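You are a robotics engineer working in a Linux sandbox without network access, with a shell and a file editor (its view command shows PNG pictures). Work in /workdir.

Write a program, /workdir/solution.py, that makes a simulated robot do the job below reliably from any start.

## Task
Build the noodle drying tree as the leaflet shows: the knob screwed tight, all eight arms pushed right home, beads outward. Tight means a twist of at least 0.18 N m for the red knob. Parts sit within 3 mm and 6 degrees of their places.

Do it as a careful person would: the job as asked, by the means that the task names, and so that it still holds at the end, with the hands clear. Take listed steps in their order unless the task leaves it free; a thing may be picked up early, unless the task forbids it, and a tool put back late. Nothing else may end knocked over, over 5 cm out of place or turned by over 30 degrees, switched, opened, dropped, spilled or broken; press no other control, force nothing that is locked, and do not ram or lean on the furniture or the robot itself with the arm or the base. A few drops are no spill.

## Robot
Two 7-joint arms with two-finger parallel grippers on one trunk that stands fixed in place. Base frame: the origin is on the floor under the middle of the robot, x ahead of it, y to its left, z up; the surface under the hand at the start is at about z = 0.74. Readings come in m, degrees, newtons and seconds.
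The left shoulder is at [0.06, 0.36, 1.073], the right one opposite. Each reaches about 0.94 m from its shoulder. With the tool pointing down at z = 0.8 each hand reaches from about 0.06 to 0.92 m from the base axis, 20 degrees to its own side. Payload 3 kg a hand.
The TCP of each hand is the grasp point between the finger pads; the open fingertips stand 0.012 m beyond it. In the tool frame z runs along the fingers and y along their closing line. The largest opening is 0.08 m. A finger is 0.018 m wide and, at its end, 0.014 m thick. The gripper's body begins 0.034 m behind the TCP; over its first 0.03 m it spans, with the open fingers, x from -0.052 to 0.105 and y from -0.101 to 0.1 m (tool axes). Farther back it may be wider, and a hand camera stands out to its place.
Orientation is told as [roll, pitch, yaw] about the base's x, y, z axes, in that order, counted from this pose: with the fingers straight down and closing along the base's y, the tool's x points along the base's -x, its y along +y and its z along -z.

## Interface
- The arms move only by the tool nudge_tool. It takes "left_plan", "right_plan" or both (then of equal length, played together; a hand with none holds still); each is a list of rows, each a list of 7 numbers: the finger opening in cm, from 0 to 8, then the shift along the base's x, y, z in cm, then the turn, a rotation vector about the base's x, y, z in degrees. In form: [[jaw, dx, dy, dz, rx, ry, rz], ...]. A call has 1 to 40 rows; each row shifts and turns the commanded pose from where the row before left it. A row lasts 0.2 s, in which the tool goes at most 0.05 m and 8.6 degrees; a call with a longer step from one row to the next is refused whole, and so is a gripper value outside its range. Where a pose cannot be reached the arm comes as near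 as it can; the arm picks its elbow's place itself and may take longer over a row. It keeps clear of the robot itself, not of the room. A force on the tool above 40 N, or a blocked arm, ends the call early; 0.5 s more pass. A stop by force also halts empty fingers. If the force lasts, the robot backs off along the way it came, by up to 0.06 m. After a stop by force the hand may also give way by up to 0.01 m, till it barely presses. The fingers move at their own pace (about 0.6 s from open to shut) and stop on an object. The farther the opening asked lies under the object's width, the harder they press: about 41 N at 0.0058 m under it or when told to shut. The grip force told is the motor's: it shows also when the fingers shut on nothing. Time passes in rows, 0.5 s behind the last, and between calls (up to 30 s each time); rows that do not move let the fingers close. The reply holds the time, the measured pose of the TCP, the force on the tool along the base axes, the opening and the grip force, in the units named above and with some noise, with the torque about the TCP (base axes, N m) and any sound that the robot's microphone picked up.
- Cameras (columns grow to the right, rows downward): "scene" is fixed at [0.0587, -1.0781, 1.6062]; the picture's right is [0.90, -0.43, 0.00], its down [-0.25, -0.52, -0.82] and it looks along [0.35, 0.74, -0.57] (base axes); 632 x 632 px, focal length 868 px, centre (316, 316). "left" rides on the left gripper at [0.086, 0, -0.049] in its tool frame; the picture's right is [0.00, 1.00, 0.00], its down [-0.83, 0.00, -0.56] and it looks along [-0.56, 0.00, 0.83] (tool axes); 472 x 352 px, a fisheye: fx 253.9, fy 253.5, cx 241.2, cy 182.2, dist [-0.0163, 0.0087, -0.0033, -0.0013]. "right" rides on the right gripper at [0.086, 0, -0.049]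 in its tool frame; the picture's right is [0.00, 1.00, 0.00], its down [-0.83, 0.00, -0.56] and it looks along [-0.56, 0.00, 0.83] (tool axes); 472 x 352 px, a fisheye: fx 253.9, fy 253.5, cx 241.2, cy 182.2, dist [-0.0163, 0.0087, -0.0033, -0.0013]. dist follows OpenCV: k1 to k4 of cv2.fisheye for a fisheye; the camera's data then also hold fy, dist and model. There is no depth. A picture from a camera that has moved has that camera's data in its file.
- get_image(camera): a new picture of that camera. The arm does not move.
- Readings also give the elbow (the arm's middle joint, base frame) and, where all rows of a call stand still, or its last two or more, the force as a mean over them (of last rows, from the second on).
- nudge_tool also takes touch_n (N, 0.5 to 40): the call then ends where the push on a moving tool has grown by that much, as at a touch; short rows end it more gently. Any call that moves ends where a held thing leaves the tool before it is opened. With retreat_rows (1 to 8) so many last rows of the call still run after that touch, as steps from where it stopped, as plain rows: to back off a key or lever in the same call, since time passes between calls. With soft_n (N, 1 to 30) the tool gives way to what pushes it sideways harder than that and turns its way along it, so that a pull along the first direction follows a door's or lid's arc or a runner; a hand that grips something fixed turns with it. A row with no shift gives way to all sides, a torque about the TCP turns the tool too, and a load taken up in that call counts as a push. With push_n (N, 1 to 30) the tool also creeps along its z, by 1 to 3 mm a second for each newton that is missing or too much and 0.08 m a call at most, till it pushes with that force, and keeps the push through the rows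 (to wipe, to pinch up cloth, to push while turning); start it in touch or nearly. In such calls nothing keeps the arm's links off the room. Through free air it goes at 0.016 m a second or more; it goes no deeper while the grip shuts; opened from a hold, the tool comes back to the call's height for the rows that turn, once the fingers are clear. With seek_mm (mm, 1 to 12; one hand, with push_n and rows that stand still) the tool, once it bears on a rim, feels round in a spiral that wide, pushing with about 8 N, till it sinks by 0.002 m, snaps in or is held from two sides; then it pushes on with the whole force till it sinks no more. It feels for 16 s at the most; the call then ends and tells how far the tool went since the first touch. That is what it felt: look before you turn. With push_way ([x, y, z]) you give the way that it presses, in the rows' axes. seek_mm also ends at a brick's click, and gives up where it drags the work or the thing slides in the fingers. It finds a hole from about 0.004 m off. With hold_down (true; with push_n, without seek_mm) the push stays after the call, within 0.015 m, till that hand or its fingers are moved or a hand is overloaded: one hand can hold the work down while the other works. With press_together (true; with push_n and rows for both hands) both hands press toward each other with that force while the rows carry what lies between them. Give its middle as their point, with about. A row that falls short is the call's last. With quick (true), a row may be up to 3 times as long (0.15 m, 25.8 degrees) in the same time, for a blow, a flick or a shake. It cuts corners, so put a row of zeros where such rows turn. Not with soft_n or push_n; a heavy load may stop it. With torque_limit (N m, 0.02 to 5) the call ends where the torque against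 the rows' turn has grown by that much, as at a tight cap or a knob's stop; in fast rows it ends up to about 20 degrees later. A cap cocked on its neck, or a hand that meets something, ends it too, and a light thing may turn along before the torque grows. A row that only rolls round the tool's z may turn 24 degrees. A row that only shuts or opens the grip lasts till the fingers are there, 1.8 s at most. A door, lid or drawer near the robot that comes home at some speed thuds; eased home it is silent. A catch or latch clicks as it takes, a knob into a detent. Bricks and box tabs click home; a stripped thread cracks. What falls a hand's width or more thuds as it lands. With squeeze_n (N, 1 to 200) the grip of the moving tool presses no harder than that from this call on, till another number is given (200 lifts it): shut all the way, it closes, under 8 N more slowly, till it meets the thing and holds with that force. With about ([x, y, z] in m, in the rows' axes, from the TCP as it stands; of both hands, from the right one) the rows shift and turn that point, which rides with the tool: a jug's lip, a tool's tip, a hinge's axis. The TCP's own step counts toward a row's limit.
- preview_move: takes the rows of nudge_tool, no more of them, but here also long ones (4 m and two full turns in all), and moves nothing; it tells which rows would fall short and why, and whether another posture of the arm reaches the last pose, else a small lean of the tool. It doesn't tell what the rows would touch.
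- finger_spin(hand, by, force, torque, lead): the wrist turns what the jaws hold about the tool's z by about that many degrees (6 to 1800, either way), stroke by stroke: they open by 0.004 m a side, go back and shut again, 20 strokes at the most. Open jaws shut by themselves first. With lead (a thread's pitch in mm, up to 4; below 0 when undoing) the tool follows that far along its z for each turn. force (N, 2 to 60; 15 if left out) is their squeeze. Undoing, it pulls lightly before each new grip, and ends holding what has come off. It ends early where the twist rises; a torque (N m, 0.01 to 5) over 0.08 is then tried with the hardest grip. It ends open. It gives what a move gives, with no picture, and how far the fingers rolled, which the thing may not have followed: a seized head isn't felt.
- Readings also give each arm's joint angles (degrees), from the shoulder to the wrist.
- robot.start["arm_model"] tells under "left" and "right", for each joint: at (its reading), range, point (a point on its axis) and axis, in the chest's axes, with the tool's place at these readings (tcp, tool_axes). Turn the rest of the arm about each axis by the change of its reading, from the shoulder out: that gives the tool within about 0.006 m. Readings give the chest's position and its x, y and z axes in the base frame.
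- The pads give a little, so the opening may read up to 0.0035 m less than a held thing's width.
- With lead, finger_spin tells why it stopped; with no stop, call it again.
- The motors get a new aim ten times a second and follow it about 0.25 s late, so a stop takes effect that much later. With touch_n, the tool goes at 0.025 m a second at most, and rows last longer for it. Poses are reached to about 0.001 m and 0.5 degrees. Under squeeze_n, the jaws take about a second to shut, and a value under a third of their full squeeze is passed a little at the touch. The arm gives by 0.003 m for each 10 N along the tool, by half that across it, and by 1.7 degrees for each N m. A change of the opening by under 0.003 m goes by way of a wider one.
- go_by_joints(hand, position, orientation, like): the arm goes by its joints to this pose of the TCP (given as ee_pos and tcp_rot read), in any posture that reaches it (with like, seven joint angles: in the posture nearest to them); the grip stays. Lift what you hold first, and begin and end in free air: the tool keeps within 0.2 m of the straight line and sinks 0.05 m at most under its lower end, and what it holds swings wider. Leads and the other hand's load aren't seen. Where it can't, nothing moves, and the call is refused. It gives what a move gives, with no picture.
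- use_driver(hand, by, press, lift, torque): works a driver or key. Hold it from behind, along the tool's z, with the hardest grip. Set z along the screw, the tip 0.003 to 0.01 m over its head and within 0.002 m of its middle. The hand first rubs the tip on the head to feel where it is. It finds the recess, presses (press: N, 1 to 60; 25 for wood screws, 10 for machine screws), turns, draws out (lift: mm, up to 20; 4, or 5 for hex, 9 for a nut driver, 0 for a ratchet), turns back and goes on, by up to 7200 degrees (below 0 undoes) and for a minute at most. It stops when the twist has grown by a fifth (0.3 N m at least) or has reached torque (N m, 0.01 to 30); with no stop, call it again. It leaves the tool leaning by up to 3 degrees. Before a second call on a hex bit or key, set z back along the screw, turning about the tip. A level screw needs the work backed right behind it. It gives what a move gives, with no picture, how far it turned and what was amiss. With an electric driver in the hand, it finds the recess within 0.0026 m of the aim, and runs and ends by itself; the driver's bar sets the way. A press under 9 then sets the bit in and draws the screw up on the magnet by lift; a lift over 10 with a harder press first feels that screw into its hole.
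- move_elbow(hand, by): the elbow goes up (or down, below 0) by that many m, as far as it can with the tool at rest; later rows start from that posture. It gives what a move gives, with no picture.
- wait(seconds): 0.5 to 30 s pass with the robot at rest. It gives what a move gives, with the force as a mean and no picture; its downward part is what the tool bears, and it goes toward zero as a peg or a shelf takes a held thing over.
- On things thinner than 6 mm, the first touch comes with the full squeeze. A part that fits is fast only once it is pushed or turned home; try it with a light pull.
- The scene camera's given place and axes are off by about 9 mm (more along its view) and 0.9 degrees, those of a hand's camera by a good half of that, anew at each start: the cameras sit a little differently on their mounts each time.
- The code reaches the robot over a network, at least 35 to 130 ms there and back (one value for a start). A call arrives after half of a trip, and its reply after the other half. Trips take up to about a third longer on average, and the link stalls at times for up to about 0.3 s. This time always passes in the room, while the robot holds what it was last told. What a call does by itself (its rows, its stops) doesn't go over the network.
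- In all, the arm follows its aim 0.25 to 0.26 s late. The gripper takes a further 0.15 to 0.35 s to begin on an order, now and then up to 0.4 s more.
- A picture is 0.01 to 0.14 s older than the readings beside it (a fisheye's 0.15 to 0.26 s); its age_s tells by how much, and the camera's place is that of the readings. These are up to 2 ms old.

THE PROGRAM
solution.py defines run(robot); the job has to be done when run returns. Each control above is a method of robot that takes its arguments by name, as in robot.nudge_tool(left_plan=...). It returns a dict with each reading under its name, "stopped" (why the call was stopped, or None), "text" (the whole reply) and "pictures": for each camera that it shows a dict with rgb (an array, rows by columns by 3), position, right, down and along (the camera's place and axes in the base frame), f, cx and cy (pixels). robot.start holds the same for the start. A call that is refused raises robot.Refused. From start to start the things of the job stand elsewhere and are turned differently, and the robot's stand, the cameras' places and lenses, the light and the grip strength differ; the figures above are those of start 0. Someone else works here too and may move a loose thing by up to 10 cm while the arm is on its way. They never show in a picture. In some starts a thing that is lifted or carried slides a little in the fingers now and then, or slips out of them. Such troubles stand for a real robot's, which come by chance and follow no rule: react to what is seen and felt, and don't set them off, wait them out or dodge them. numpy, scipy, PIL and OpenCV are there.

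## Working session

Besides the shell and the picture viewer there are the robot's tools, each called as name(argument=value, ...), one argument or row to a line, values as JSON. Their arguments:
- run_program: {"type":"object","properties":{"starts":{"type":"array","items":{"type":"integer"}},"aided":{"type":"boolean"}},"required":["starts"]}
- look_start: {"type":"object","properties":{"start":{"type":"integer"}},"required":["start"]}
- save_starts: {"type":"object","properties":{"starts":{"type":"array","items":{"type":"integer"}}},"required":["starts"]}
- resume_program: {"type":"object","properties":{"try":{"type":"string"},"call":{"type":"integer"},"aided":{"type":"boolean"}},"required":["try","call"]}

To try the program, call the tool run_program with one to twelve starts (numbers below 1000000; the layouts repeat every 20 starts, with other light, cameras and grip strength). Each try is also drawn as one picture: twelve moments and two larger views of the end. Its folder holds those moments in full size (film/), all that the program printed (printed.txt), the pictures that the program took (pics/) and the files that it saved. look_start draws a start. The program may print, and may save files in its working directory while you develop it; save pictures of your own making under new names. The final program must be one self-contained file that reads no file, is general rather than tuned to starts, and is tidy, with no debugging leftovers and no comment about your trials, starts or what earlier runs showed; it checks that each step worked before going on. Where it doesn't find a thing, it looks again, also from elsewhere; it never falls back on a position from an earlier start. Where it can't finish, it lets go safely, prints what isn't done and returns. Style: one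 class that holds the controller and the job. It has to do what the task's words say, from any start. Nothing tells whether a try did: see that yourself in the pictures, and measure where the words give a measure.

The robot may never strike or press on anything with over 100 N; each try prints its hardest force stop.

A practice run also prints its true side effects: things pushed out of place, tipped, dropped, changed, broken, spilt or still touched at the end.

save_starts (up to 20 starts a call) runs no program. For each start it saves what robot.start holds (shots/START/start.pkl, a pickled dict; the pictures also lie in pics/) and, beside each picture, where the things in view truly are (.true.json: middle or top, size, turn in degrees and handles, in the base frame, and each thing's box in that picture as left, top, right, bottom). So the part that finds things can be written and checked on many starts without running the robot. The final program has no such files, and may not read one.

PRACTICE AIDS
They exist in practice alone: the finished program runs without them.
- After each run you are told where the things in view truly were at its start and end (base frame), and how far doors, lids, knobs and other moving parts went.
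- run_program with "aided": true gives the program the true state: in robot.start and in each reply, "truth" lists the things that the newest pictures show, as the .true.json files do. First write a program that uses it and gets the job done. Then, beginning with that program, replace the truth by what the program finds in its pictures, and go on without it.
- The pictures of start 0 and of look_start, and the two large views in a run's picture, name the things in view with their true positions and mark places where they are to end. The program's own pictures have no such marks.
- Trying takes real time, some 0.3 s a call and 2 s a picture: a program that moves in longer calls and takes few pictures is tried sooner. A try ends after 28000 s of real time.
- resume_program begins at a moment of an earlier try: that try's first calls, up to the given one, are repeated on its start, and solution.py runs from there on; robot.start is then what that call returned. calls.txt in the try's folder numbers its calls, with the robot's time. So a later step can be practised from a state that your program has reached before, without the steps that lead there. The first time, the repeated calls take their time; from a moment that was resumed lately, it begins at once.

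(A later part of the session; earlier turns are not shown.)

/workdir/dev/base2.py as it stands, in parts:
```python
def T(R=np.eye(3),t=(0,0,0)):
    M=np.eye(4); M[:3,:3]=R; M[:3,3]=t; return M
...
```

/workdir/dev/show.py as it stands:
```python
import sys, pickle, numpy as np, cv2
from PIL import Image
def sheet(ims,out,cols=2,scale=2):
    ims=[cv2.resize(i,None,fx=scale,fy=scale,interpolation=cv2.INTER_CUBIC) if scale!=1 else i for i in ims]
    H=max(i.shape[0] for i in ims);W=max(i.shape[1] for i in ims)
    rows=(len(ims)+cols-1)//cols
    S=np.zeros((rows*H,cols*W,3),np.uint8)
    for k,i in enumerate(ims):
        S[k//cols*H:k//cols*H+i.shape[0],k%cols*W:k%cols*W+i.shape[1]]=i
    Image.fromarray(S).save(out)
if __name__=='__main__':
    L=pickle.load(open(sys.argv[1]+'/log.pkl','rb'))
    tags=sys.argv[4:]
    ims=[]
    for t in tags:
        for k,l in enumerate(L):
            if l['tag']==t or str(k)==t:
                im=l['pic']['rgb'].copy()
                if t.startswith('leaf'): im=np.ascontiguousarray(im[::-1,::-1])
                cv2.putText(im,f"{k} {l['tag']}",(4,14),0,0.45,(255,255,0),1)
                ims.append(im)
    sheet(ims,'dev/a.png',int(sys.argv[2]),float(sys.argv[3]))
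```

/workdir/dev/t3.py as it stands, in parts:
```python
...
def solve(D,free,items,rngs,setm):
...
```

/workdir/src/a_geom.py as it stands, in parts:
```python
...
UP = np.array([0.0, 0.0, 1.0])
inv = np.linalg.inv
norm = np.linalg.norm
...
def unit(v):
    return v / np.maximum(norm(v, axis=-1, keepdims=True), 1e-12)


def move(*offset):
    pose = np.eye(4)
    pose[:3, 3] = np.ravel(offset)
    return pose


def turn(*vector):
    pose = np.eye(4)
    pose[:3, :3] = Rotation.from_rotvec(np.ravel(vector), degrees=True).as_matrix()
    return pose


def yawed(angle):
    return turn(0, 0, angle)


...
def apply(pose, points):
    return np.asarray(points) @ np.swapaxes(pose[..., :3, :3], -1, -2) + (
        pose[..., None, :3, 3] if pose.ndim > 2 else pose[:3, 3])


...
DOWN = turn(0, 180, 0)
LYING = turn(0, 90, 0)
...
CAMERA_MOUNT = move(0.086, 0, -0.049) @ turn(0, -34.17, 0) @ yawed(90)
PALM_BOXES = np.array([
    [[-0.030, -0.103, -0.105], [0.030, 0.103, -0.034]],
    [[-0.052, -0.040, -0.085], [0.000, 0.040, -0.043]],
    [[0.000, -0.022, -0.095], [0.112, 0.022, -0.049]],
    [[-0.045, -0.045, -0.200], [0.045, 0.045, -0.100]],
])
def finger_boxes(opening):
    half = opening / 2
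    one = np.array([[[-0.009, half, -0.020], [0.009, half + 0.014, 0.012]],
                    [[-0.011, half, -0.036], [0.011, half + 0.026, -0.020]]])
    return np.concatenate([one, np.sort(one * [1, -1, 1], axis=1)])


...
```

View /workdir/dev/a.png

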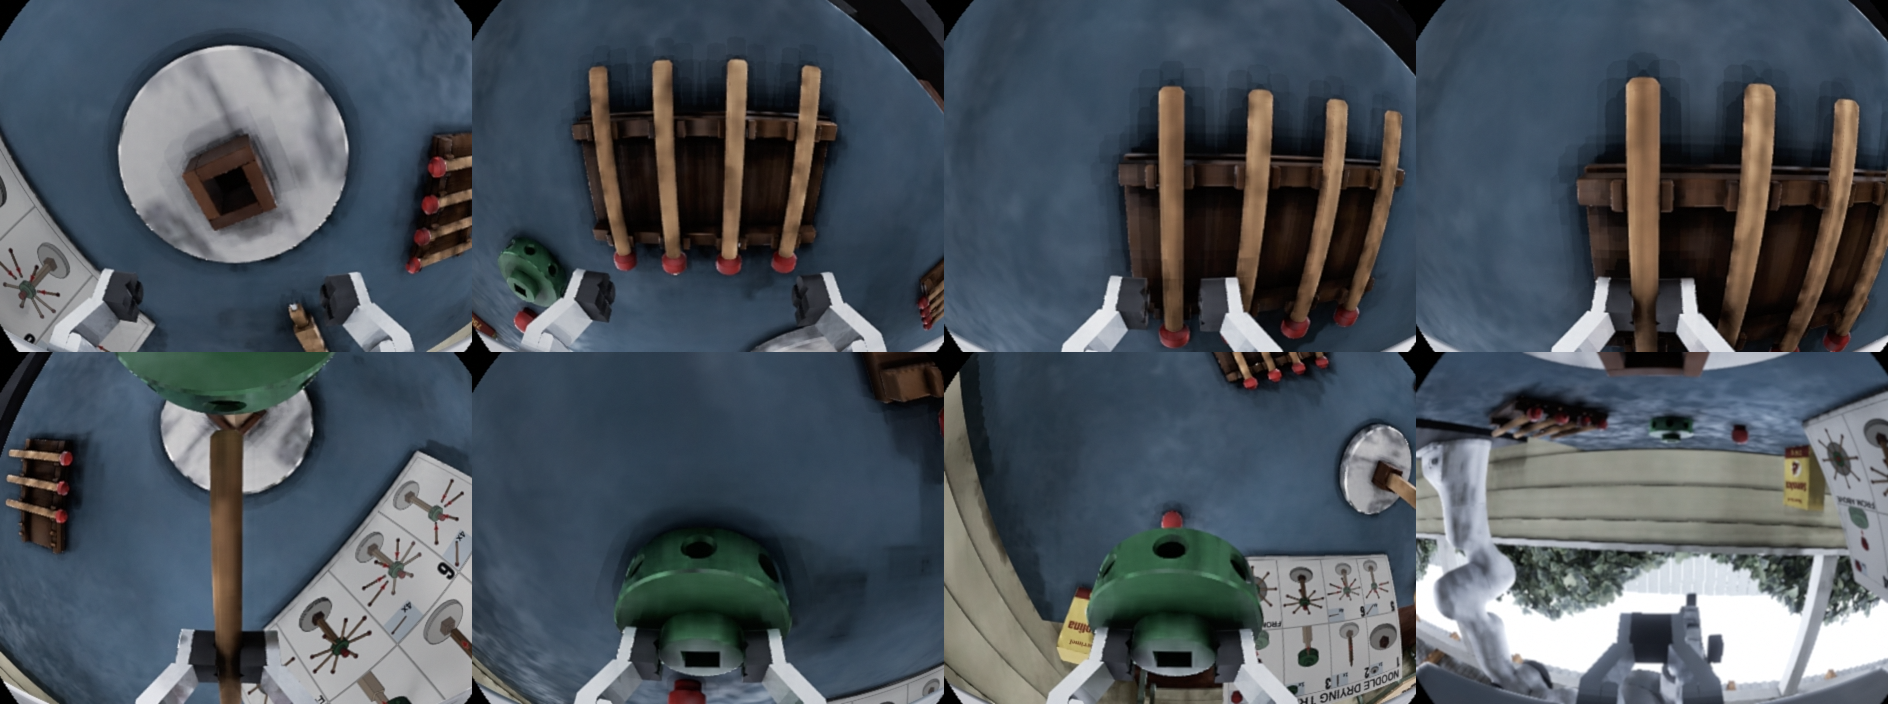

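```bash
cd /workdir && cat > src/b_vision.py <<'EOF'


# ---------------------------------------------------------------- the parts

SOCKET_FLOOR, SOCKET_TOP = 0.025, 0.055
POST_SHOULDER, POST_TENON, POST_LENGTH = 0.185, 0.222, 0.231
HUB_RADIUS, HUB_HEIGHT, HOLE_HEIGHT, HOLE_BOTTOM = 0.038, 0.038, 0.013, 0.014
BEAD_PLACE, REST_HEIGHT = 0.130, 0.0227

EDGE_COLOURS = {
    "green": (-0.3, 1, -0.7), "wood": (1, 0, -1), "red": (1, -1, 0), "dark": (-0.33, -0.34, -0.33),
    "light": (0.33, 0.34, 0.33), "brown": (-0.2, -0.4, -0.4),
}


def solid(profile_mm, sides, colour):
    """A turned or square body, given as (height, radius) pairs, with its convex edges."""
    z, r = np.array(profile_mm, float).T / 1000
    angle = (np.arange(sides) + 0.5) * 2 * np.pi / sides
    corner = r * (np.sqrt(2) if sides == 4 else 1)
    corners = np.stack([np.outer(corner, np.cos(angle)), np.outer(corner, np.sin(angle)),
                        np.outer(z, np.ones(sides))], -1)
    facing, dz, dr = angle + np.pi / sides, np.diff(z), np.diff(r)
    faces = unit(np.stack([np.outer(dz, np.cos(facing)), np.outer(dz, np.sin(facing)),
                           np.outer(-dr, np.ones(sides))], -1))
    cap = np.tile(UP, (1, sides, 1))
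    bands = np.concatenate([-cap, faces, cap])
    ring, rising = np.diff(np.arctan2(np.r_[-1, -dr, 1], np.r_[0, dz, 0])) > 1e-6, dz > 1e-4
    pairs = [(corners[ring], corners[:-1][rising]), (np.roll(corners, -1, 1)[ring], corners[1:][rising]),
             (bands[:-1][ring], faces[rising]), (bands[1:][ring], np.roll(faces, 1, 1)[rising])]
    edges = [np.concatenate([half.reshape(-1, 3) for half in pair]) for pair in pairs]
    return SimpleNamespace(z=z, r=r, square=sides == 4, colour=colour, edges=edges)


def mouth(pose, radius_mm, square):
    """The rim of a dark hole that opens along the pose's z."""
    if square:
        outward = np.repeat([[1.0, 0, 0], [0, 1, 0], [-1, 0, 0], [0, -1, 0]], 9, 0)
        points = outward + np.tile(np.linspace(-0.8, 0.8, 9), 4)[:, None] * np.cross(UP, outward)
    else:
        angle = np.arange(16) * np.pi / 8
        points = outward = np.c_[np.cos(angle), np.sin(angle), 0 * angle]
    return SimpleNamespace(colour="dark", edges=None, facing=pose[:3, 2],
                           points=apply(pose, points * radius_mm / 1000), outward=outward @ pose[:3, :3].T)


def hole_pose(number):
    """Where an arm sits in the hub's frame when it is right home."""
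    return yawed(45 * number) @ move(HOLE_BOTTOM, 0, HOLE_HEIGHT) @ LYING


SHAPES = {
    "foot": [solid([(0, 85), (22.4, 85), (22.9, 84.5)], 96, "light"),
             solid([(19, 21), (55, 21)], 4, "brown"), mouth(move(0, 0, SOCKET_TOP), 12.5, True)],
    "post": [solid([(0, 10.2), (1.8, 12), (185, 12), (185.01, 7), (219, 7), (222, 4)], 4, "wood")],
    "hub": [solid([(0, 38), (25.3, 38), (25.31, 16.8), (38, 16.8)], 64, "green"),
            mouth(move(0, 0, HUB_HEIGHT), 7.3, True)]
           + [mouth(hole_pose(k) @ move(0, 0, 0.0236), 6.8, False) for k in range(8)],
    "knob": [solid([(0, 12), (10, 12), (10.01, 12.6), (12.3, 16), (25.6, 16), (31, 11.8), (34, 5)], 48, "red")],
    "arm": [solid([(0, 3.5), (1.5, 5), (123, 5)], 48, "wood"),
            solid([(130 - 8.6 * np.cos(a), 8.7 * np.sin(a)) for a in np.radians(np.arange(15, 180, 15))], 24, "red")],
}


def balls_along(first, last, radius, pitch=0.008):
    z = np.linspace(first, last, int(np.ceil((last - first) / pitch)) + 1)
    return np.c_[0 * z, 0 * z, z, radius + 0 * z]


def balls_round(z, ring, radius, count):
    angle = np.arange(count) * 2 * np.pi / count
    return np.c_[ring * np.cos(angle), ring * np.sin(angle), z + 0 * angle, radius + 0 * angle]


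BULK = {
    "foot": np.r_[balls_round(0.009, 0.072, 0.016, 24), balls_round(0.009, 0.045, 0.016, 14),
                  balls_round(0.044, 0.016, 0.015, 8)],
    "post": np.r_[balls_along(0.012, 0.173, 0.016, 0.014), balls_along(0.19, 0.222, 0.01)],
    "hub": np.r_[balls_round(0.013, 0.025, 0.014, 16), balls_round(0.03, 0.008, 0.01, 6)],
    "knob": balls_along(0.01, 0.018, 0.017),
    "arm": np.r_[balls_along(0.004, 0.12, 0.0055), balls_along(BEAD_PLACE, BEAD_PLACE, 0.009)],
}


def bulk(kind, pose):
    return np.c_[apply(pose, BULK[kind][:, :3]), BULK[kind][:, 3]]


def disc(u, v, inner, outer):
    return (np.hypot(u, v) >= inner) & (np.hypot(u, v) < outer)


def strip(u, v, first, last, inner, outer):
    return (u > first) & (u < last) & (abs(v) >= inner) & (abs(v) < outer)


# How each part looks from above: its resting pose, the height at which it is seen, the number of
# headings to try, the middle of its pattern, and the pattern as (tint, weight, area in mm).
PATTERNS = {
    "foot": (np.eye(4), 0.023, 1, 0, lambda u, v: [
        ("white", 1, disc(u, v, 45, 80)), ("white", -1, disc(u, v, 92, 104)), ("white", -0.4, disc(u, v, 0, 14))]),
    "hub": (np.eye(4), 0.02, 1, 0, lambda u, v: [
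        ("green", 1, disc(u, v, 10, 35)), ("green", -1, disc(u, v, 44, 54)), ("white", -0.5, disc(u, v, 44, 54))]),
    "knob": (np.eye(4), 0.02, 1, 0, lambda u, v: [
        ("red", 1, disc(u, v, 0, 14)), ("red", -1.5, disc(u, v, 22, 30)), ("white", -0.5, disc(u, v, 22, 30)),
        ("wood", -1, disc(u, v, 16, 30))]),
    "post": (move(0, 0, 0.012) @ LYING, 0.016, 120, 0.1, lambda u, v: [
        ("wood", 0.5, strip(u, v, 3, 95, 0, 11)), ("wood", 0.5, strip(u, v, 95, 182, 0, 11)),
        ("wood", 0.2, strip(u, v, 188, 220, 0, 6)), ("wood", -0.2, strip(u, v, 192, 220, 10, 16)),
        ("wood", -1, strip(u, v, 0, 182, 19, 28)), ("wood", -0.3, strip(u, v, -22, -5, 0, 11)),
        ("table", 0.2, strip(u, v, 0, 220, 19, 28)), ("any", -0.4, strip(u, v, 0, 220, 0, 11))]),
    "arm": (move(0, 0, REST_HEIGHT) @ LYING, REST_HEIGHT, 120, BEAD_PLACE, lambda u, v: [
        ("wood", 0.3, strip(u, v, 2, 60, 0, 4)), ("wood", 0.3, strip(u, v, 60, 118, 0, 4)),
        ("red", 0.5, disc(u - 130, v, 0, 7.5)), ("red", -0.5, disc(u - 130, v, 13, 19)),
        ("wood", -0.6, strip(u, v, 2, 118, 10, 15)), ("white", -0.2, strip(u, v, 2, 140, 10, 15))]),
}


# ---------------------------------------------------------------- pictures

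TABLE_COLOUR = np.array([60.0, 79.0, 98.0])


def nudged(values):
    """A small pose change from three shifts in mm and three turns in degrees."""
    return move(np.asarray(values[:3]) / 1000) @ turn(values[3:6])


def project(lens, points):
    """Pixels of points that are given in the fisheye camera's own axes."""
    across = norm(points[..., :2], axis=-1) + 1e-12
    angle = np.minimum(np.arctan2(across, points[..., 2]), 1.5)
    bent = angle * np.polyval(np.r_[lens.dist[::-1], 1], angle ** 2)
    return points[..., :2] * (bent / across)[..., None] * lens.focal + lens.centre


def sample(image, pixels):
    flat = pixels.reshape(-1, pixels.shape[-2], 2).astype(np.float32)
    values = cv2.remap(image, flat[..., 0], flat[..., 1], cv2.INTER_LINEAR)
    return values.reshape(pixels.shape[:-1] + image.shape[2:])


def clear_pixels(lens, size, mount, opening):
    """Marks the pixels that show the room rather than the hand or the lens's dark corners."""
    mask = np.zeros(size, np.uint8)
    cv2.circle(mask, tuple(int(c) for c in lens.centre), int(1.05 * lens.focal[0]), 1, -1)
    mask[:3], mask[-3:], mask[:, :3], mask[:, -3:] = 0, 0, 0, 0
    grid = np.array(list(itertools.product(np.linspace(0, 1, 3), repeat=3)))
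    knuckle = np.array([[-0.011, opening / 2 + 0.01, -0.036], [0.011, opening / 2 + 0.035, -0.026]])
    boxes = [*finger_boxes(opening), PALM_BOXES[0], knuckle, np.sort(knuckle * [1, -1, 1], axis=0)]
    for low, high in boxes:
        corners = project(lens, apply(inv(mount), low - 0.001 + grid * (high - low + 0.002)))
        if high[1] - low[1] < 0.1:
            cv2.fillConvexPoly(mask, cv2.convexHull(np.round(corners).astype(np.int32)), 0)
    return mask.astype(np.float32)


def tints(rgb):
    """How much each pixel of a white-balanced picture looks like each material, from 0 to 1."""
    def above(value, limit, soft):
        return np.clip((value - limit) / soft + 0.5, 0, 1)

    red, green, blue = np.moveaxis(np.log(rgb + 8), -1, 0)
    warm, cool, bright = red - green, blue - green, green - np.log(TABLE_COLOUR[1] + 8)
    return {
        "table": above(-warm, 0.12, 0.06) * above(cool, 0.07, 0.06),
        "white": above(bright, 0.25, 0.15) * above(0.13, abs(warm), 0.06) * above(0.14, abs(cool), 0.06),
        "green": above(-warm, 0.14, 0.08) * above(-cool, 0.03, 0.08),
        "red": above(warm, 0.45, 0.15) * above(cool, -0.14, 0.08) * above(red, np.log(65), 0.3),
        "wood": above(warm, 0.05, 0.06) * above(0.42, warm, 0.1) * above(-cool, 0.1, 0.06) * above(bright, -0.4, 0.3),
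        "any": np.ones_like(warm),
    }


def seen_from_above(views, cameras, xs, ys, height):
    """Maps of the tints on a level plane, blended from the views in which each spot shows."""
    plane = np.stack([*np.meshgrid(xs, ys), np.full((len(ys), len(xs)), height)], -1)
    total, maps = 1e-6, {}
    for view, camera in zip(views, cameras):
        local = apply(inv(camera), plane)
        pixels = project(view.lens, local)
        weight = (sample(view.clear, pixels) > 0.99) * (0.4 / norm(local, axis=-1)) ** 8
        total = total + weight
        for name, image in view.tints.items():
            maps[name] = maps.get(name, 0) + weight * sample(image, pixels)
    return {name: (values / total).astype(np.float32) for name, values in maps.items()}


def match_pattern(kind, maps, xs, ys, table, count):
    """The best places of a part in the maps, as (score, pose) pairs."""
    resting, _, headings, middle, pattern = PATTERNS[kind]
    pitch = 1000 * (xs[1] - xs[0])
    half = int(135 / pitch)
    x, y = np.mgrid[-half:half + 1, -half:half + 1][::-1] * pitch
    scores = []
    for angle in np.arange(headings) * 2 * np.pi / headings:
        kernels = {}
        along, across = x * np.cos(angle) + y * np.sin(angle), y * np.cos(angle) - x * np.sin(angle)
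        for name, weight, area in pattern(along + 1000 * middle, across):
            kernels[name] = kernels.get(name, 0) + weight * area / area.sum()
        scores.append(sum(cv2.filter2D(maps[name], -1, kernel.astype(np.float32), borderType=cv2.BORDER_CONSTANT)
                          for name, kernel in kernels.items()))
    best, which = np.max(scores, 0), np.argmax(scores, 0)
    found = []
    for _ in range(count):
        row, column = np.unravel_index(best.argmax(), best.shape)
        place = move(xs[column], ys[row], table) @ yawed(which[row, column] * 360 / headings)
        found.append((float(best[row, column]), place @ resting @ move(0, 0, -middle)))
        best[np.hypot(xs - xs[column], (ys - ys[row])[:, None]) < 0.02] = -1
    return found


def contour(piece, eye):
    """Points on a piece's outline as seen from eye, with the outward direction at each."""
    if piece.edges is None:
        shown = slice(None if unit(eye - piece.points.mean(0)) @ piece.facing > 0.4 else 0)
        return piece.points[shown], piece.outward[shown]
    first, last, one, other = piece.edges
    a, b = ((eye - first) * one).sum(1), ((eye - first) * other).sum(1)
    rim = a * b < 0
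    first, last = first[rim], last[rim]
    outward = unit(abs(b[rim, None]) * one[rim] + abs(a[rim, None]) * other[rim])
    counts = np.maximum(1, np.round(norm(last - first, axis=1) / 0.0015)).astype(int)
    edge = np.repeat(np.arange(len(counts)), counts)
    share = (np.arange(counts.sum()) - np.repeat(np.cumsum(counts) - counts, counts) + 0.5) / counts[edge]
    return first[edge] + share[:, None] * (last - first)[edge], outward[edge]


def outline(shape, pose, view):
    """The visible outline of a shape whose pose is given in the camera's axes."""
    eye = inv(pose)[:3, 3]
    rows = []
    for number, piece in enumerate(shape):
        points, outward = contour(piece, eye)
        steps = np.arange(0.005 if piece.edges is None else -0.1, 0.1, 0.002)
        sight = (points + 0.0006 * outward)[:, None] + unit(eye - points)[:, None] * steps[:, None]
        shown = np.ones(len(points), bool)
        for other in shape:
            if other.edges is not None:
                radius = abs(sight[..., :2]).max(-1) if other.square else norm(sight[..., :2], axis=-1)
                inside = radius < np.interp(sight[..., 2], other.z, other.r, left=-1, right=-1)
                shown &= ~(inside & ((steps > 0) | (other.colour == piece.colour))).any(1)
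        rows.append((points[shown], outward[shown], np.full(shown.sum(), number)))
    points, outward, pieces = (np.concatenate(column) for column in zip(*rows))
    pixels = project(view.lens, apply(pose, points))
    normals = unit(project(view.lens, apply(pose, points + 1e-4 * outward)) - pixels)
    shown = sample(view.clear, pixels[None])[0] > 0.99 if len(points) else np.zeros(0, bool)
    return points[shown], pixels[shown], normals[shown], pieces[shown]


def edge_offsets(view, pixels, normals, colours, reach):
    """How far along each normal the strongest fitting edge lies, and whether there is one."""
    steps = np.arange(-reach - 2, reach + 2.01, 0.5)
    line = pixels[:, None] + normals[:, None] * steps[:, None]
    side = normals[:, None, ::-1] * [-1, 1]
    profile = sum((sample(view.rgb, line + k * side) * colours[:, None]).sum(-1) for k in (-1, 0, 1)) / 3
    fall = -2 * ndimage.gaussian_filter1d(profile, 1.5, axis=1, order=1)
    peak = fall[:, 3:-3].argmax(1) + 3
    before, top, after = (fall[np.arange(len(peak)), peak + k] for k in (-1, 0, 1))
    offsets = steps[peak] + 0.25 * (before - after) / np.minimum(before - 2 * top + after, -1e-6)
    return offsets, (top > 2.5) & (top >= before) & (top >= after)


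def fit_outline(shape, views, place, spread, reaches):
    """Moves a shape until its outline lies on the pictures' edges.

    place(values, view) gives the shape's pose in that view's camera; the values start at zero and
    are expected within spread. Returns them with the share of the outline that found its edge.
    """
    spread = np.array(spread, float)
    values = np.zeros(len(spread))
    colours = np.array([EDGE_COLOURS[piece.colour] for piece in shape])
    for reach in reaches:
        slopes, offsets, found, pieces = [], [], [], []
        for view in views:
            points, pixels, normals, piece = outline(shape, place(values, view), view)
            if len(points):
                offset, good = edge_offsets(view, pixels, normals, colours[piece], reach)
                moved = [project(view.lens, apply(place(values + 0.01 * step, view), points))
                         for step in np.diag(spread)]
                slopes.append(((np.array(moved) - pixels) * normals).sum(2).T / 0.01)
                offsets.append(offset), found.append(good), pieces.append(piece)
        if sum(map(len, offsets)) < 20:
            return SimpleNamespace(values=values, support=0.0, shares=np.zeros(len(shape)), scatter=np.inf)
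        slopes, offsets, found, pieces = map(np.concatenate, (slopes, offsets, found, pieces))
        step = np.zeros(len(spread))
        for scale in np.geomspace(reach, max(0.4, reach / 6), 12):
            weights = 0.5 * found / (1 + ((offsets - slopes @ step) / scale) ** 2) ** 2
            step = np.linalg.solve(slopes.T @ (slopes * weights[:, None]) + np.eye(len(spread)),
                                   slopes.T @ (weights * offsets) - values / spread)
        values = values + step * spread
    misses = np.where(found, abs(offsets - slopes @ step), np.inf)
    shares = np.array([np.mean(misses[pieces == k] < 1) if (pieces == k).sum() > 7 else np.nan
                       for k in range(len(shape))])
    return SimpleNamespace(values=values, support=np.mean(misses < 1), shares=shares, scatter=np.median(misses))
EOF
cat > dev/off.py <<'EOF'
import sys,pickle,time,glob
exec(open('/workdir/src/a_geom.py').read()+open('/workdir/src/b_vision.py').read())
sys.path.insert(0,'/workdir/dev')
from show import sheet
np.set_printoptions(linewidth=200,suppress=True,precision=2)
LAY=pickle.load(open('/workdir/dev/lay.pkl','rb'))
def tool(r,h):
    M=move(r[h+'_ee_pos']); M[:3,:3]=Rotation.from_euler('xyz',r[h+'_tcp_rot'],degrees=True).as_matrix(); return M@DOWN
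def mkview(l,mount=CAMERA_MOUNT):
    p,h,r=l['pic'],l['cam'],l['read']
    lens=SimpleNamespace(focal=np.array([p['f'],p['fy']]),centre=np.array([p['cx'],p['cy']]),dist=np.array(p['dist']))
    rgb=p['rgb'].astype(np.float32); m=(rgb[...,2]>1.25*rgb[...,0])&(rgb[...,2]>1.08*rgb[...,1])&(rgb.sum(2)>100)
    if m.mean()>.05: rgb=rgb*(TABLE_COLOUR/np.median(rgb[m],0)).astype(np.float32)
    return SimpleNamespace(hand=h,tool=tool(r,h),lens=lens,rgb=rgb,tints=tints(rgb),clear=clear_pixels(lens,rgb.shape[:2],mount,r[h+'_grip_width']))
def truth(i):
    D=LAY[i]; out={}
    for k,n in dict(foot='marble foot',hub='green hub',knob='red knob').items(): x=D[n][0]; out[k]=[move(*x['centre'][:2],.74)@yawed(x['yaw'])]
    x=D['square post'][0]; out['post']=[move(x['centre'])@yawed(x['yaw']+180)@LYING@move(0,0,-.1155)]
    out['arm']=[move(x['centre'])@yawed(x['yaw']+90)@LYING@move(0,0,-.069) for x in D['drying arm']]
    return out
def overlay(view,items,g=.75):
    im=(255*(np.clip(view.rgb,0,255)/255)**g*(.6+.4*view.clear[...,None])).astype(np.uint8); im=cv2.resize(im,None,fx=2,fy=2,interpolation=cv2.INTER_CUBIC)
    for shape,pose in items:
        for q in outline(shape,pose,view)[1]: cv2.circle(im,tuple(np.round(((q+.5)*2-.5)*8).astype(int).tolist()),7,(255,255,0),-1,cv2.LINE_AA,3)
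    return im
EOF
cat > dev/v1.py <<'EOF'
exec(open('dev/off.py').read())
xs,ys=np.arange(.15,1.05,.003),np.arange(-.7,.65,.003)
for i in range(12):
    V=[mkview(l) for l in pickle.load(open(f'runs/014_start{i}/log.pkl','rb'))[:4]]; t=time.time()
    maps=seen_from_above(V,[v.tool@CAMERA_MOUNT for v in V],xs,ys,.76); T=truth(i); out=''
    for k,n in (('foot',1),('hub',1),('knob',1),('post',1),('arm',8)):
        F=match_pattern(k,maps,xs,ys,.74,n+(3 if k=='post' else 1))
        e=[min(max(norm((P-G)[:2,3]),norm(apply(P,UP*.13)[:2]-apply(G,UP*.13)[:2])) for G in T[k])*1000 for s,P in F]
        out+=f"{k} {F[n-1][0]:.2f}/{F[-1][0]:.2f} e{max(e[:n]):.0f}  "
    print(i,out,round(time.time()-t,1))
    if i in(5,7): globals()[f'm{i}']=(np.stack([maps['red']+maps['wood']*.8+maps['white']*.7,maps['green']+maps['wood']*.6+maps['white']*.7,maps['table']*.6+maps['white']*.7],-1).clip(0,1)*255).astype(np.uint8).transpose(1,0,2)[::-1,::-1].copy()
sheet([m5,m7],'dev/a.png',2,1.5)
EOF
python3 dev/v1.py
```

```text
0 foot 0.97/0.59 e4  hub 0.99/0.51 e6  knob 0.98/0.34 e6  post 0.80/0.65 e1  arm 0.86/0.57 e8   27.7
1 foot 0.97/0.53 e1  hub 0.91/0.55 e1  knob 0.99/0.36 e3  post 0.90/0.70 e3  arm 0.64/0.63 e7   24.6
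2 foot 0.96/0.54 e9  hub 0.95/0.51 e9  knob 0.93/0.31 e4  post 0.93/0.67 e12  arm 0.81/0.57 e11   24.5
3 foot 0.94/0.62 e9  hub 0.93/0.48 e8  knob 0.97/0.38 e2  post 0.95/0.70 e9  arm 0.88/0.59 e11   26.3
4 foot 0.94/0.54 e4  hub 0.99/0.43 e3  knob 0.99/0.28 e2  post 0.91/0.66 e3  arm 0.62/0.58 e9   24.6
5 foot 0.95/0.59 e4  hub 0.97/0.45 e4  knob 0.98/0.35 e4  post 0.97/0.70 e9  arm 0.79/0.69 e8   25.0
6 foot 0.67/0.59 e5  hub 0.88/0.54 e3  knob 0.99/0.43 e7  post 0.91/0.64 e4  arm 0.84/0.56 e8   26.0
7 foot 0.98/0.58 e2  hub 0.92/0.47 e1  knob 1.00/0.36 e7  post 0.85/0.64 e6  arm 0.76/0.56 e8   27.8
8 foot 0.95/0.53 e4  hub 0.98/0.51 e6  knob 1.00/0.33 e1  post 0.94/0.69 e5  arm 0.86/0.55 e8   29.7
9 foot 0.97/0.54 e3  hub 0.98/0.50 e5  knob 1.00/0.31 e1  post 0.92/0.70 e4  arm 0.84/0.58 e6   28.6
10 foot 0.89/0.53 e4  hub 0.95/0.53 e5  knob 1.00/0.34 e7  post 0.78/0.54 e2  arm 0.81/0.58 e12   27.0
11 foot 0.90/0.50 e7  hub 0.96/0.47 e8  knob 0.99/0.49 e8  post 0.88/0.65 e2  arm 0.70/0.57 e12   25.4
```

View /workdir/dev/a.png

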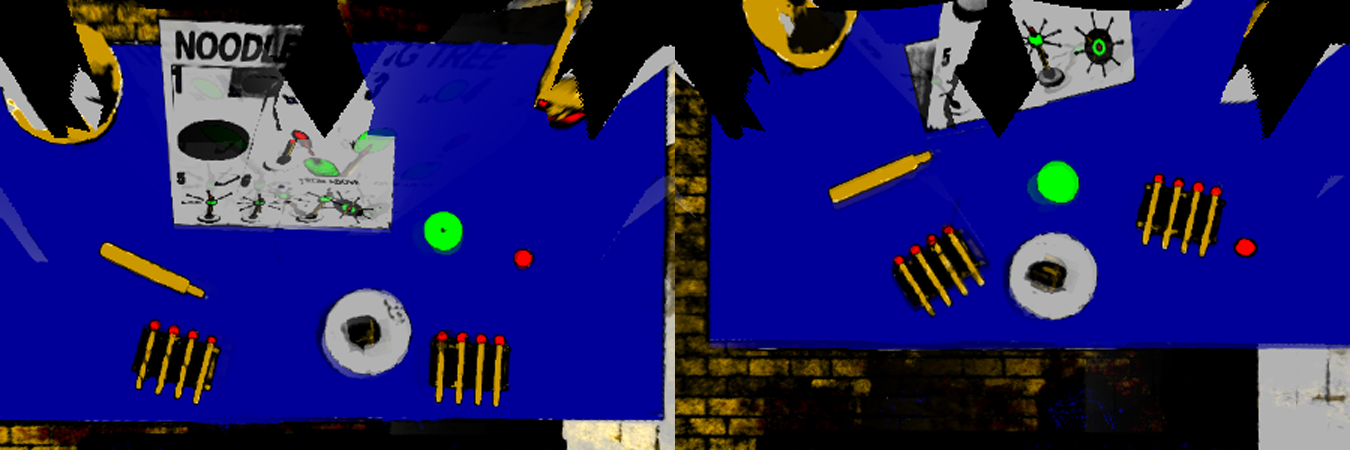

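```bash
cd /workdir && python3 - <<'EOF'
p='src/b_vision.py'; s=open(p).read()
a=s.index("def disc(u, v"); b=s.index("# ---------------------------------------------------------------- pictures")
s=s[:a]+'''def rings(*radii):
    angle = np.arange(12) * np.pi / 6
    return np.concatenate([radius * np.c_[np.cos(angle + radius), np.sin(angle + radius)] for radius in radii])


def lines(first, last, *sides):
    return np.array([(u, v) for u in np.linspace(first, last, 8) for v in sides], float)


# How each part looks from above: its resting pose, the number of headings to try, the place on its
# axis that is searched for, and spots round that place (in mm) that must or must not have a tint.
PATTERNS = {
    "foot": (np.eye(4), 1, 0, [
        ("white", True, rings(50, 65, 76)), ("white", False, rings(95, 102)), ("white", False, rings(4, 12))]),
    "hub": (np.eye(4), 1, 0, [
        ("green", True, rings(14, 24, 33)), ("green", False, rings(45, 52)), ("white", False, rings(46, 53))]),
    "knob": (np.eye(4), 1, 0, [
        ("red", True, rings(5, 12)), ("red", True, rings(13)), ("red", False, rings(22, 28)),
        ("white", False, rings(23, 29)), ("wood", False, rings(20, 26))]),
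    "post": (move(0, 0, 0.012) @ LYING, 120, 0.1, [
        ("wood", True, rings(4, 9)), ("wood", True, lines(-96, -40, -8, 8)), ("wood", True, lines(20, 80, -8, 8)),
        ("wood", True, lines(60, 116, -3, 3)), ("wood", False, lines(92, 120, -12, 12)),
        ("wood", False, lines(-98, 80, -21, 21)), ("wood", False, lines(-120, -105, -6, 6))]),
    "arm": (move(0, 0, REST_HEIGHT) @ LYING, 180, BEAD_PLACE, [
        ("red", True, rings(2, 5.5)), ("wood", True, lines(-126, -70, -2, 2)), ("wood", True, lines(-65, -13, -2, 2)),
        ("red", False, rings(15)), ("wood", False, lines(-125, -15, -12, 12))]),
}


'''+s[b:]
a=s.index("def match_pattern"); b=s.index("def contour(")
s=s[:a]+'''def match_pattern(kind, maps, xs, ys, table):
    """All places in the maps that look like the part, best first, as (score, pose) pairs."""
    resting, headings, middle, pattern = PATTERNS[kind]
    pitch, border = 1000 * (xs[1] - xs[0]), 60
    width = len(xs) + 2 * border
    flat = {name: np.pad(maps[name], border).ravel() for name, _, _ in pattern}

    def rate(cells, terms, angle):
        score = 1
        for name, wanted, spots in terms:
            steps = np.round(spots @ yawed(angle)[:2, :2].T / pitch).astype(int) @ [1, width]
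            share = flat[name][cells[:, None] + steps].mean(1)
            score = score * (share if wanted else 1 - share)
        return score

    cells = np.flatnonzero(np.pad(maps["on table"], border))
    rough = rate(cells, pattern[:1], 0)
    cells = cells[np.argsort(-rough)[:min(30000 // min(headings, 15), (rough > 0.4).sum())]]
    scores = np.array([rate(cells, pattern, k * 360 / headings) for k in range(headings)])
    best, places = scores.max(0), np.c_[xs[cells % width - border], ys[cells // width - border]]
    found = []
    while len(best) and best.max() > 0.22:
        k = best.argmax()
        place = move(*places[k], table) @ yawed(scores[:, k].argmax() * 360 / headings)
        found.append((float(best[k]), place @ resting @ move(0, 0, -middle)))
        best[norm(places - places[k], axis=1) < (0.016 if kind == "arm" else 0.06)] = 0
    return found


def table_area(table_tint):
    """The filled outline of the largest patch of the table's colour."""
    labels, _ = ndimage.label(ndimage.binary_opening(table_tint > 0.5, iterations=2))
    area = np.zeros(labels.shape, np.uint8)
    if labels.any():
        rows, columns = np.nonzero(labels == np.bincount(labels[labels > 0]).argmax())
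        cv2.fillConvexPoly(area, cv2.convexHull(np.c_[columns, rows].astype(np.int32)), 1)
    return area > 0


'''+s[b:]
s=s.replace('''        "any": np.ones_like(warm),\n''','')
open(p,'w').write(s)
EOF
cat > dev/v1.py <<'EOF'
exec(open('dev/off.py').read())
xs,ys=np.arange(.1,1.15,.003),np.arange(-.75,.75,.003)
for i in range(12):
    V=[mkview(l) for l in pickle.load(open(f'runs/014_start{i}/log.pkl','rb'))[:4]]; t=time.time()
    maps=seen_from_above(V,[v.tool@CAMERA_MOUNT for v in V],xs,ys,.76); T=truth(i); out=''; maps['on table']=table_area(maps['table'])
    for k,n in (('foot',1),('hub',1),('knob',1),('post',1),('arm',8)):
        F=match_pattern(k,maps,xs,ys,.74)
        e=[min(max(norm((P-G)[:2,3]),norm(apply(P,UP*.13)[:2]-apply(G,UP*.13)[:2])) for G in T[k])*1000 for s,P in F]
        sc=[s for s,P in F]+[0]*9
        out+=f"{k} {sc[n-1]:.2f}/{sc[n]:.2f} e{max(e[:n]+[0]):.0f}  "
    print(i,out,round(time.time()-t,1))
EOF
python3 dev/v1.py
```

```text
0 foot 0.96/0.57 e4  hub 0.99/0.00 e5  knob 0.95/0.00 e4  post 0.59/0.00 e6  arm 0.64/0.34 e8   0.8
1 foot 0.96/0.50 e2  hub 0.91/0.00 e2  knob 0.97/0.00 e5  post 0.81/0.25 e2  arm 0.29/0.25 e588   0.7
2 foot 0.97/0.47 e9  hub 0.95/0.26 e8  knob 0.82/0.00 e3  post 0.87/0.00 e10  arm 0.48/0.25 e12   0.7
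3 foot 0.94/0.42 e5  hub 0.93/0.00 e9  knob 0.96/0.00 e2  post 0.93/0.00 e10  arm 0.55/0.29 e9   0.8
4 foot 0.94/0.42 e8  hub 0.98/0.00 e2  knob 0.92/0.00 e4  post 0.89/0.39 e3  arm 0.26/0.23 e8   0.6
5 foot 0.97/0.46 e2  hub 0.97/0.00 e6  knob 0.94/0.00 e3  post 0.96/0.33 e9  arm 0.50/0.43 e9   0.6
6 foot 0.71/0.64 e7  hub 0.85/0.00 e1  knob 0.98/0.00 e5  post 0.85/0.00 e4  arm 0.49/0.00 e9   0.4
7 foot 0.99/0.66 e5  hub 0.91/0.00 e1  knob 1.00/0.00 e6  post 0.75/0.00 e8  arm 0.42/0.00 e9   0.5
8 foot 0.95/0.42 e2  hub 0.97/0.39 e4  knob 0.97/0.00 e2  post 0.83/0.00 e5  arm 0.56/0.00 e7   0.6
9 foot 0.96/0.58 e2  hub 0.98/0.00 e5  knob 0.98/0.00 e2  post 0.81/0.00 e2  arm 0.54/0.00 e5   0.5
10 foot 0.90/0.46 e8  hub 0.91/0.00 e7  knob 0.98/0.00 e9  post 0.52/0.00 e3  arm 0.39/0.00 e13   0.5
11 foot 0.91/0.58 e7  hub 0.95/0.33 e10  knob 0.98/0.00 e7  post 0.82/0.00 e2  arm 0.33/0.00 e12   0.6
```

```bash
cd /workdir && cat > dev/v2.py <<'EOF'
exec(open('dev/off.py').read())
ims=[]
for i in (1,4,6):
    V=[mkview(l) for l in pickle.load(open(f'runs/014_start{i}/log.pkl','rb'))[:4]]
    xs,ys=np.arange(.2,.9,.002),np.arange(-.5,.45,.002)
    maps=seen_from_above(V,[v.tool@CAMERA_MOUNT for v in V],xs,ys,.76)
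    ims.append((np.stack([maps['red']+maps['wood']*.8+maps['white']*.7,maps['green']+maps['wood']*.6+maps['white']*.7,maps['table']*.6+maps['white']*.7],-1).clip(0,1)*255).astype(np.uint8).transpose(1,0,2)[::-1,::-1].copy())
sheet(ims,'dev/a.png',3,1.2)
EOF
python3 dev/v2.py
```

```text
(no output)
```

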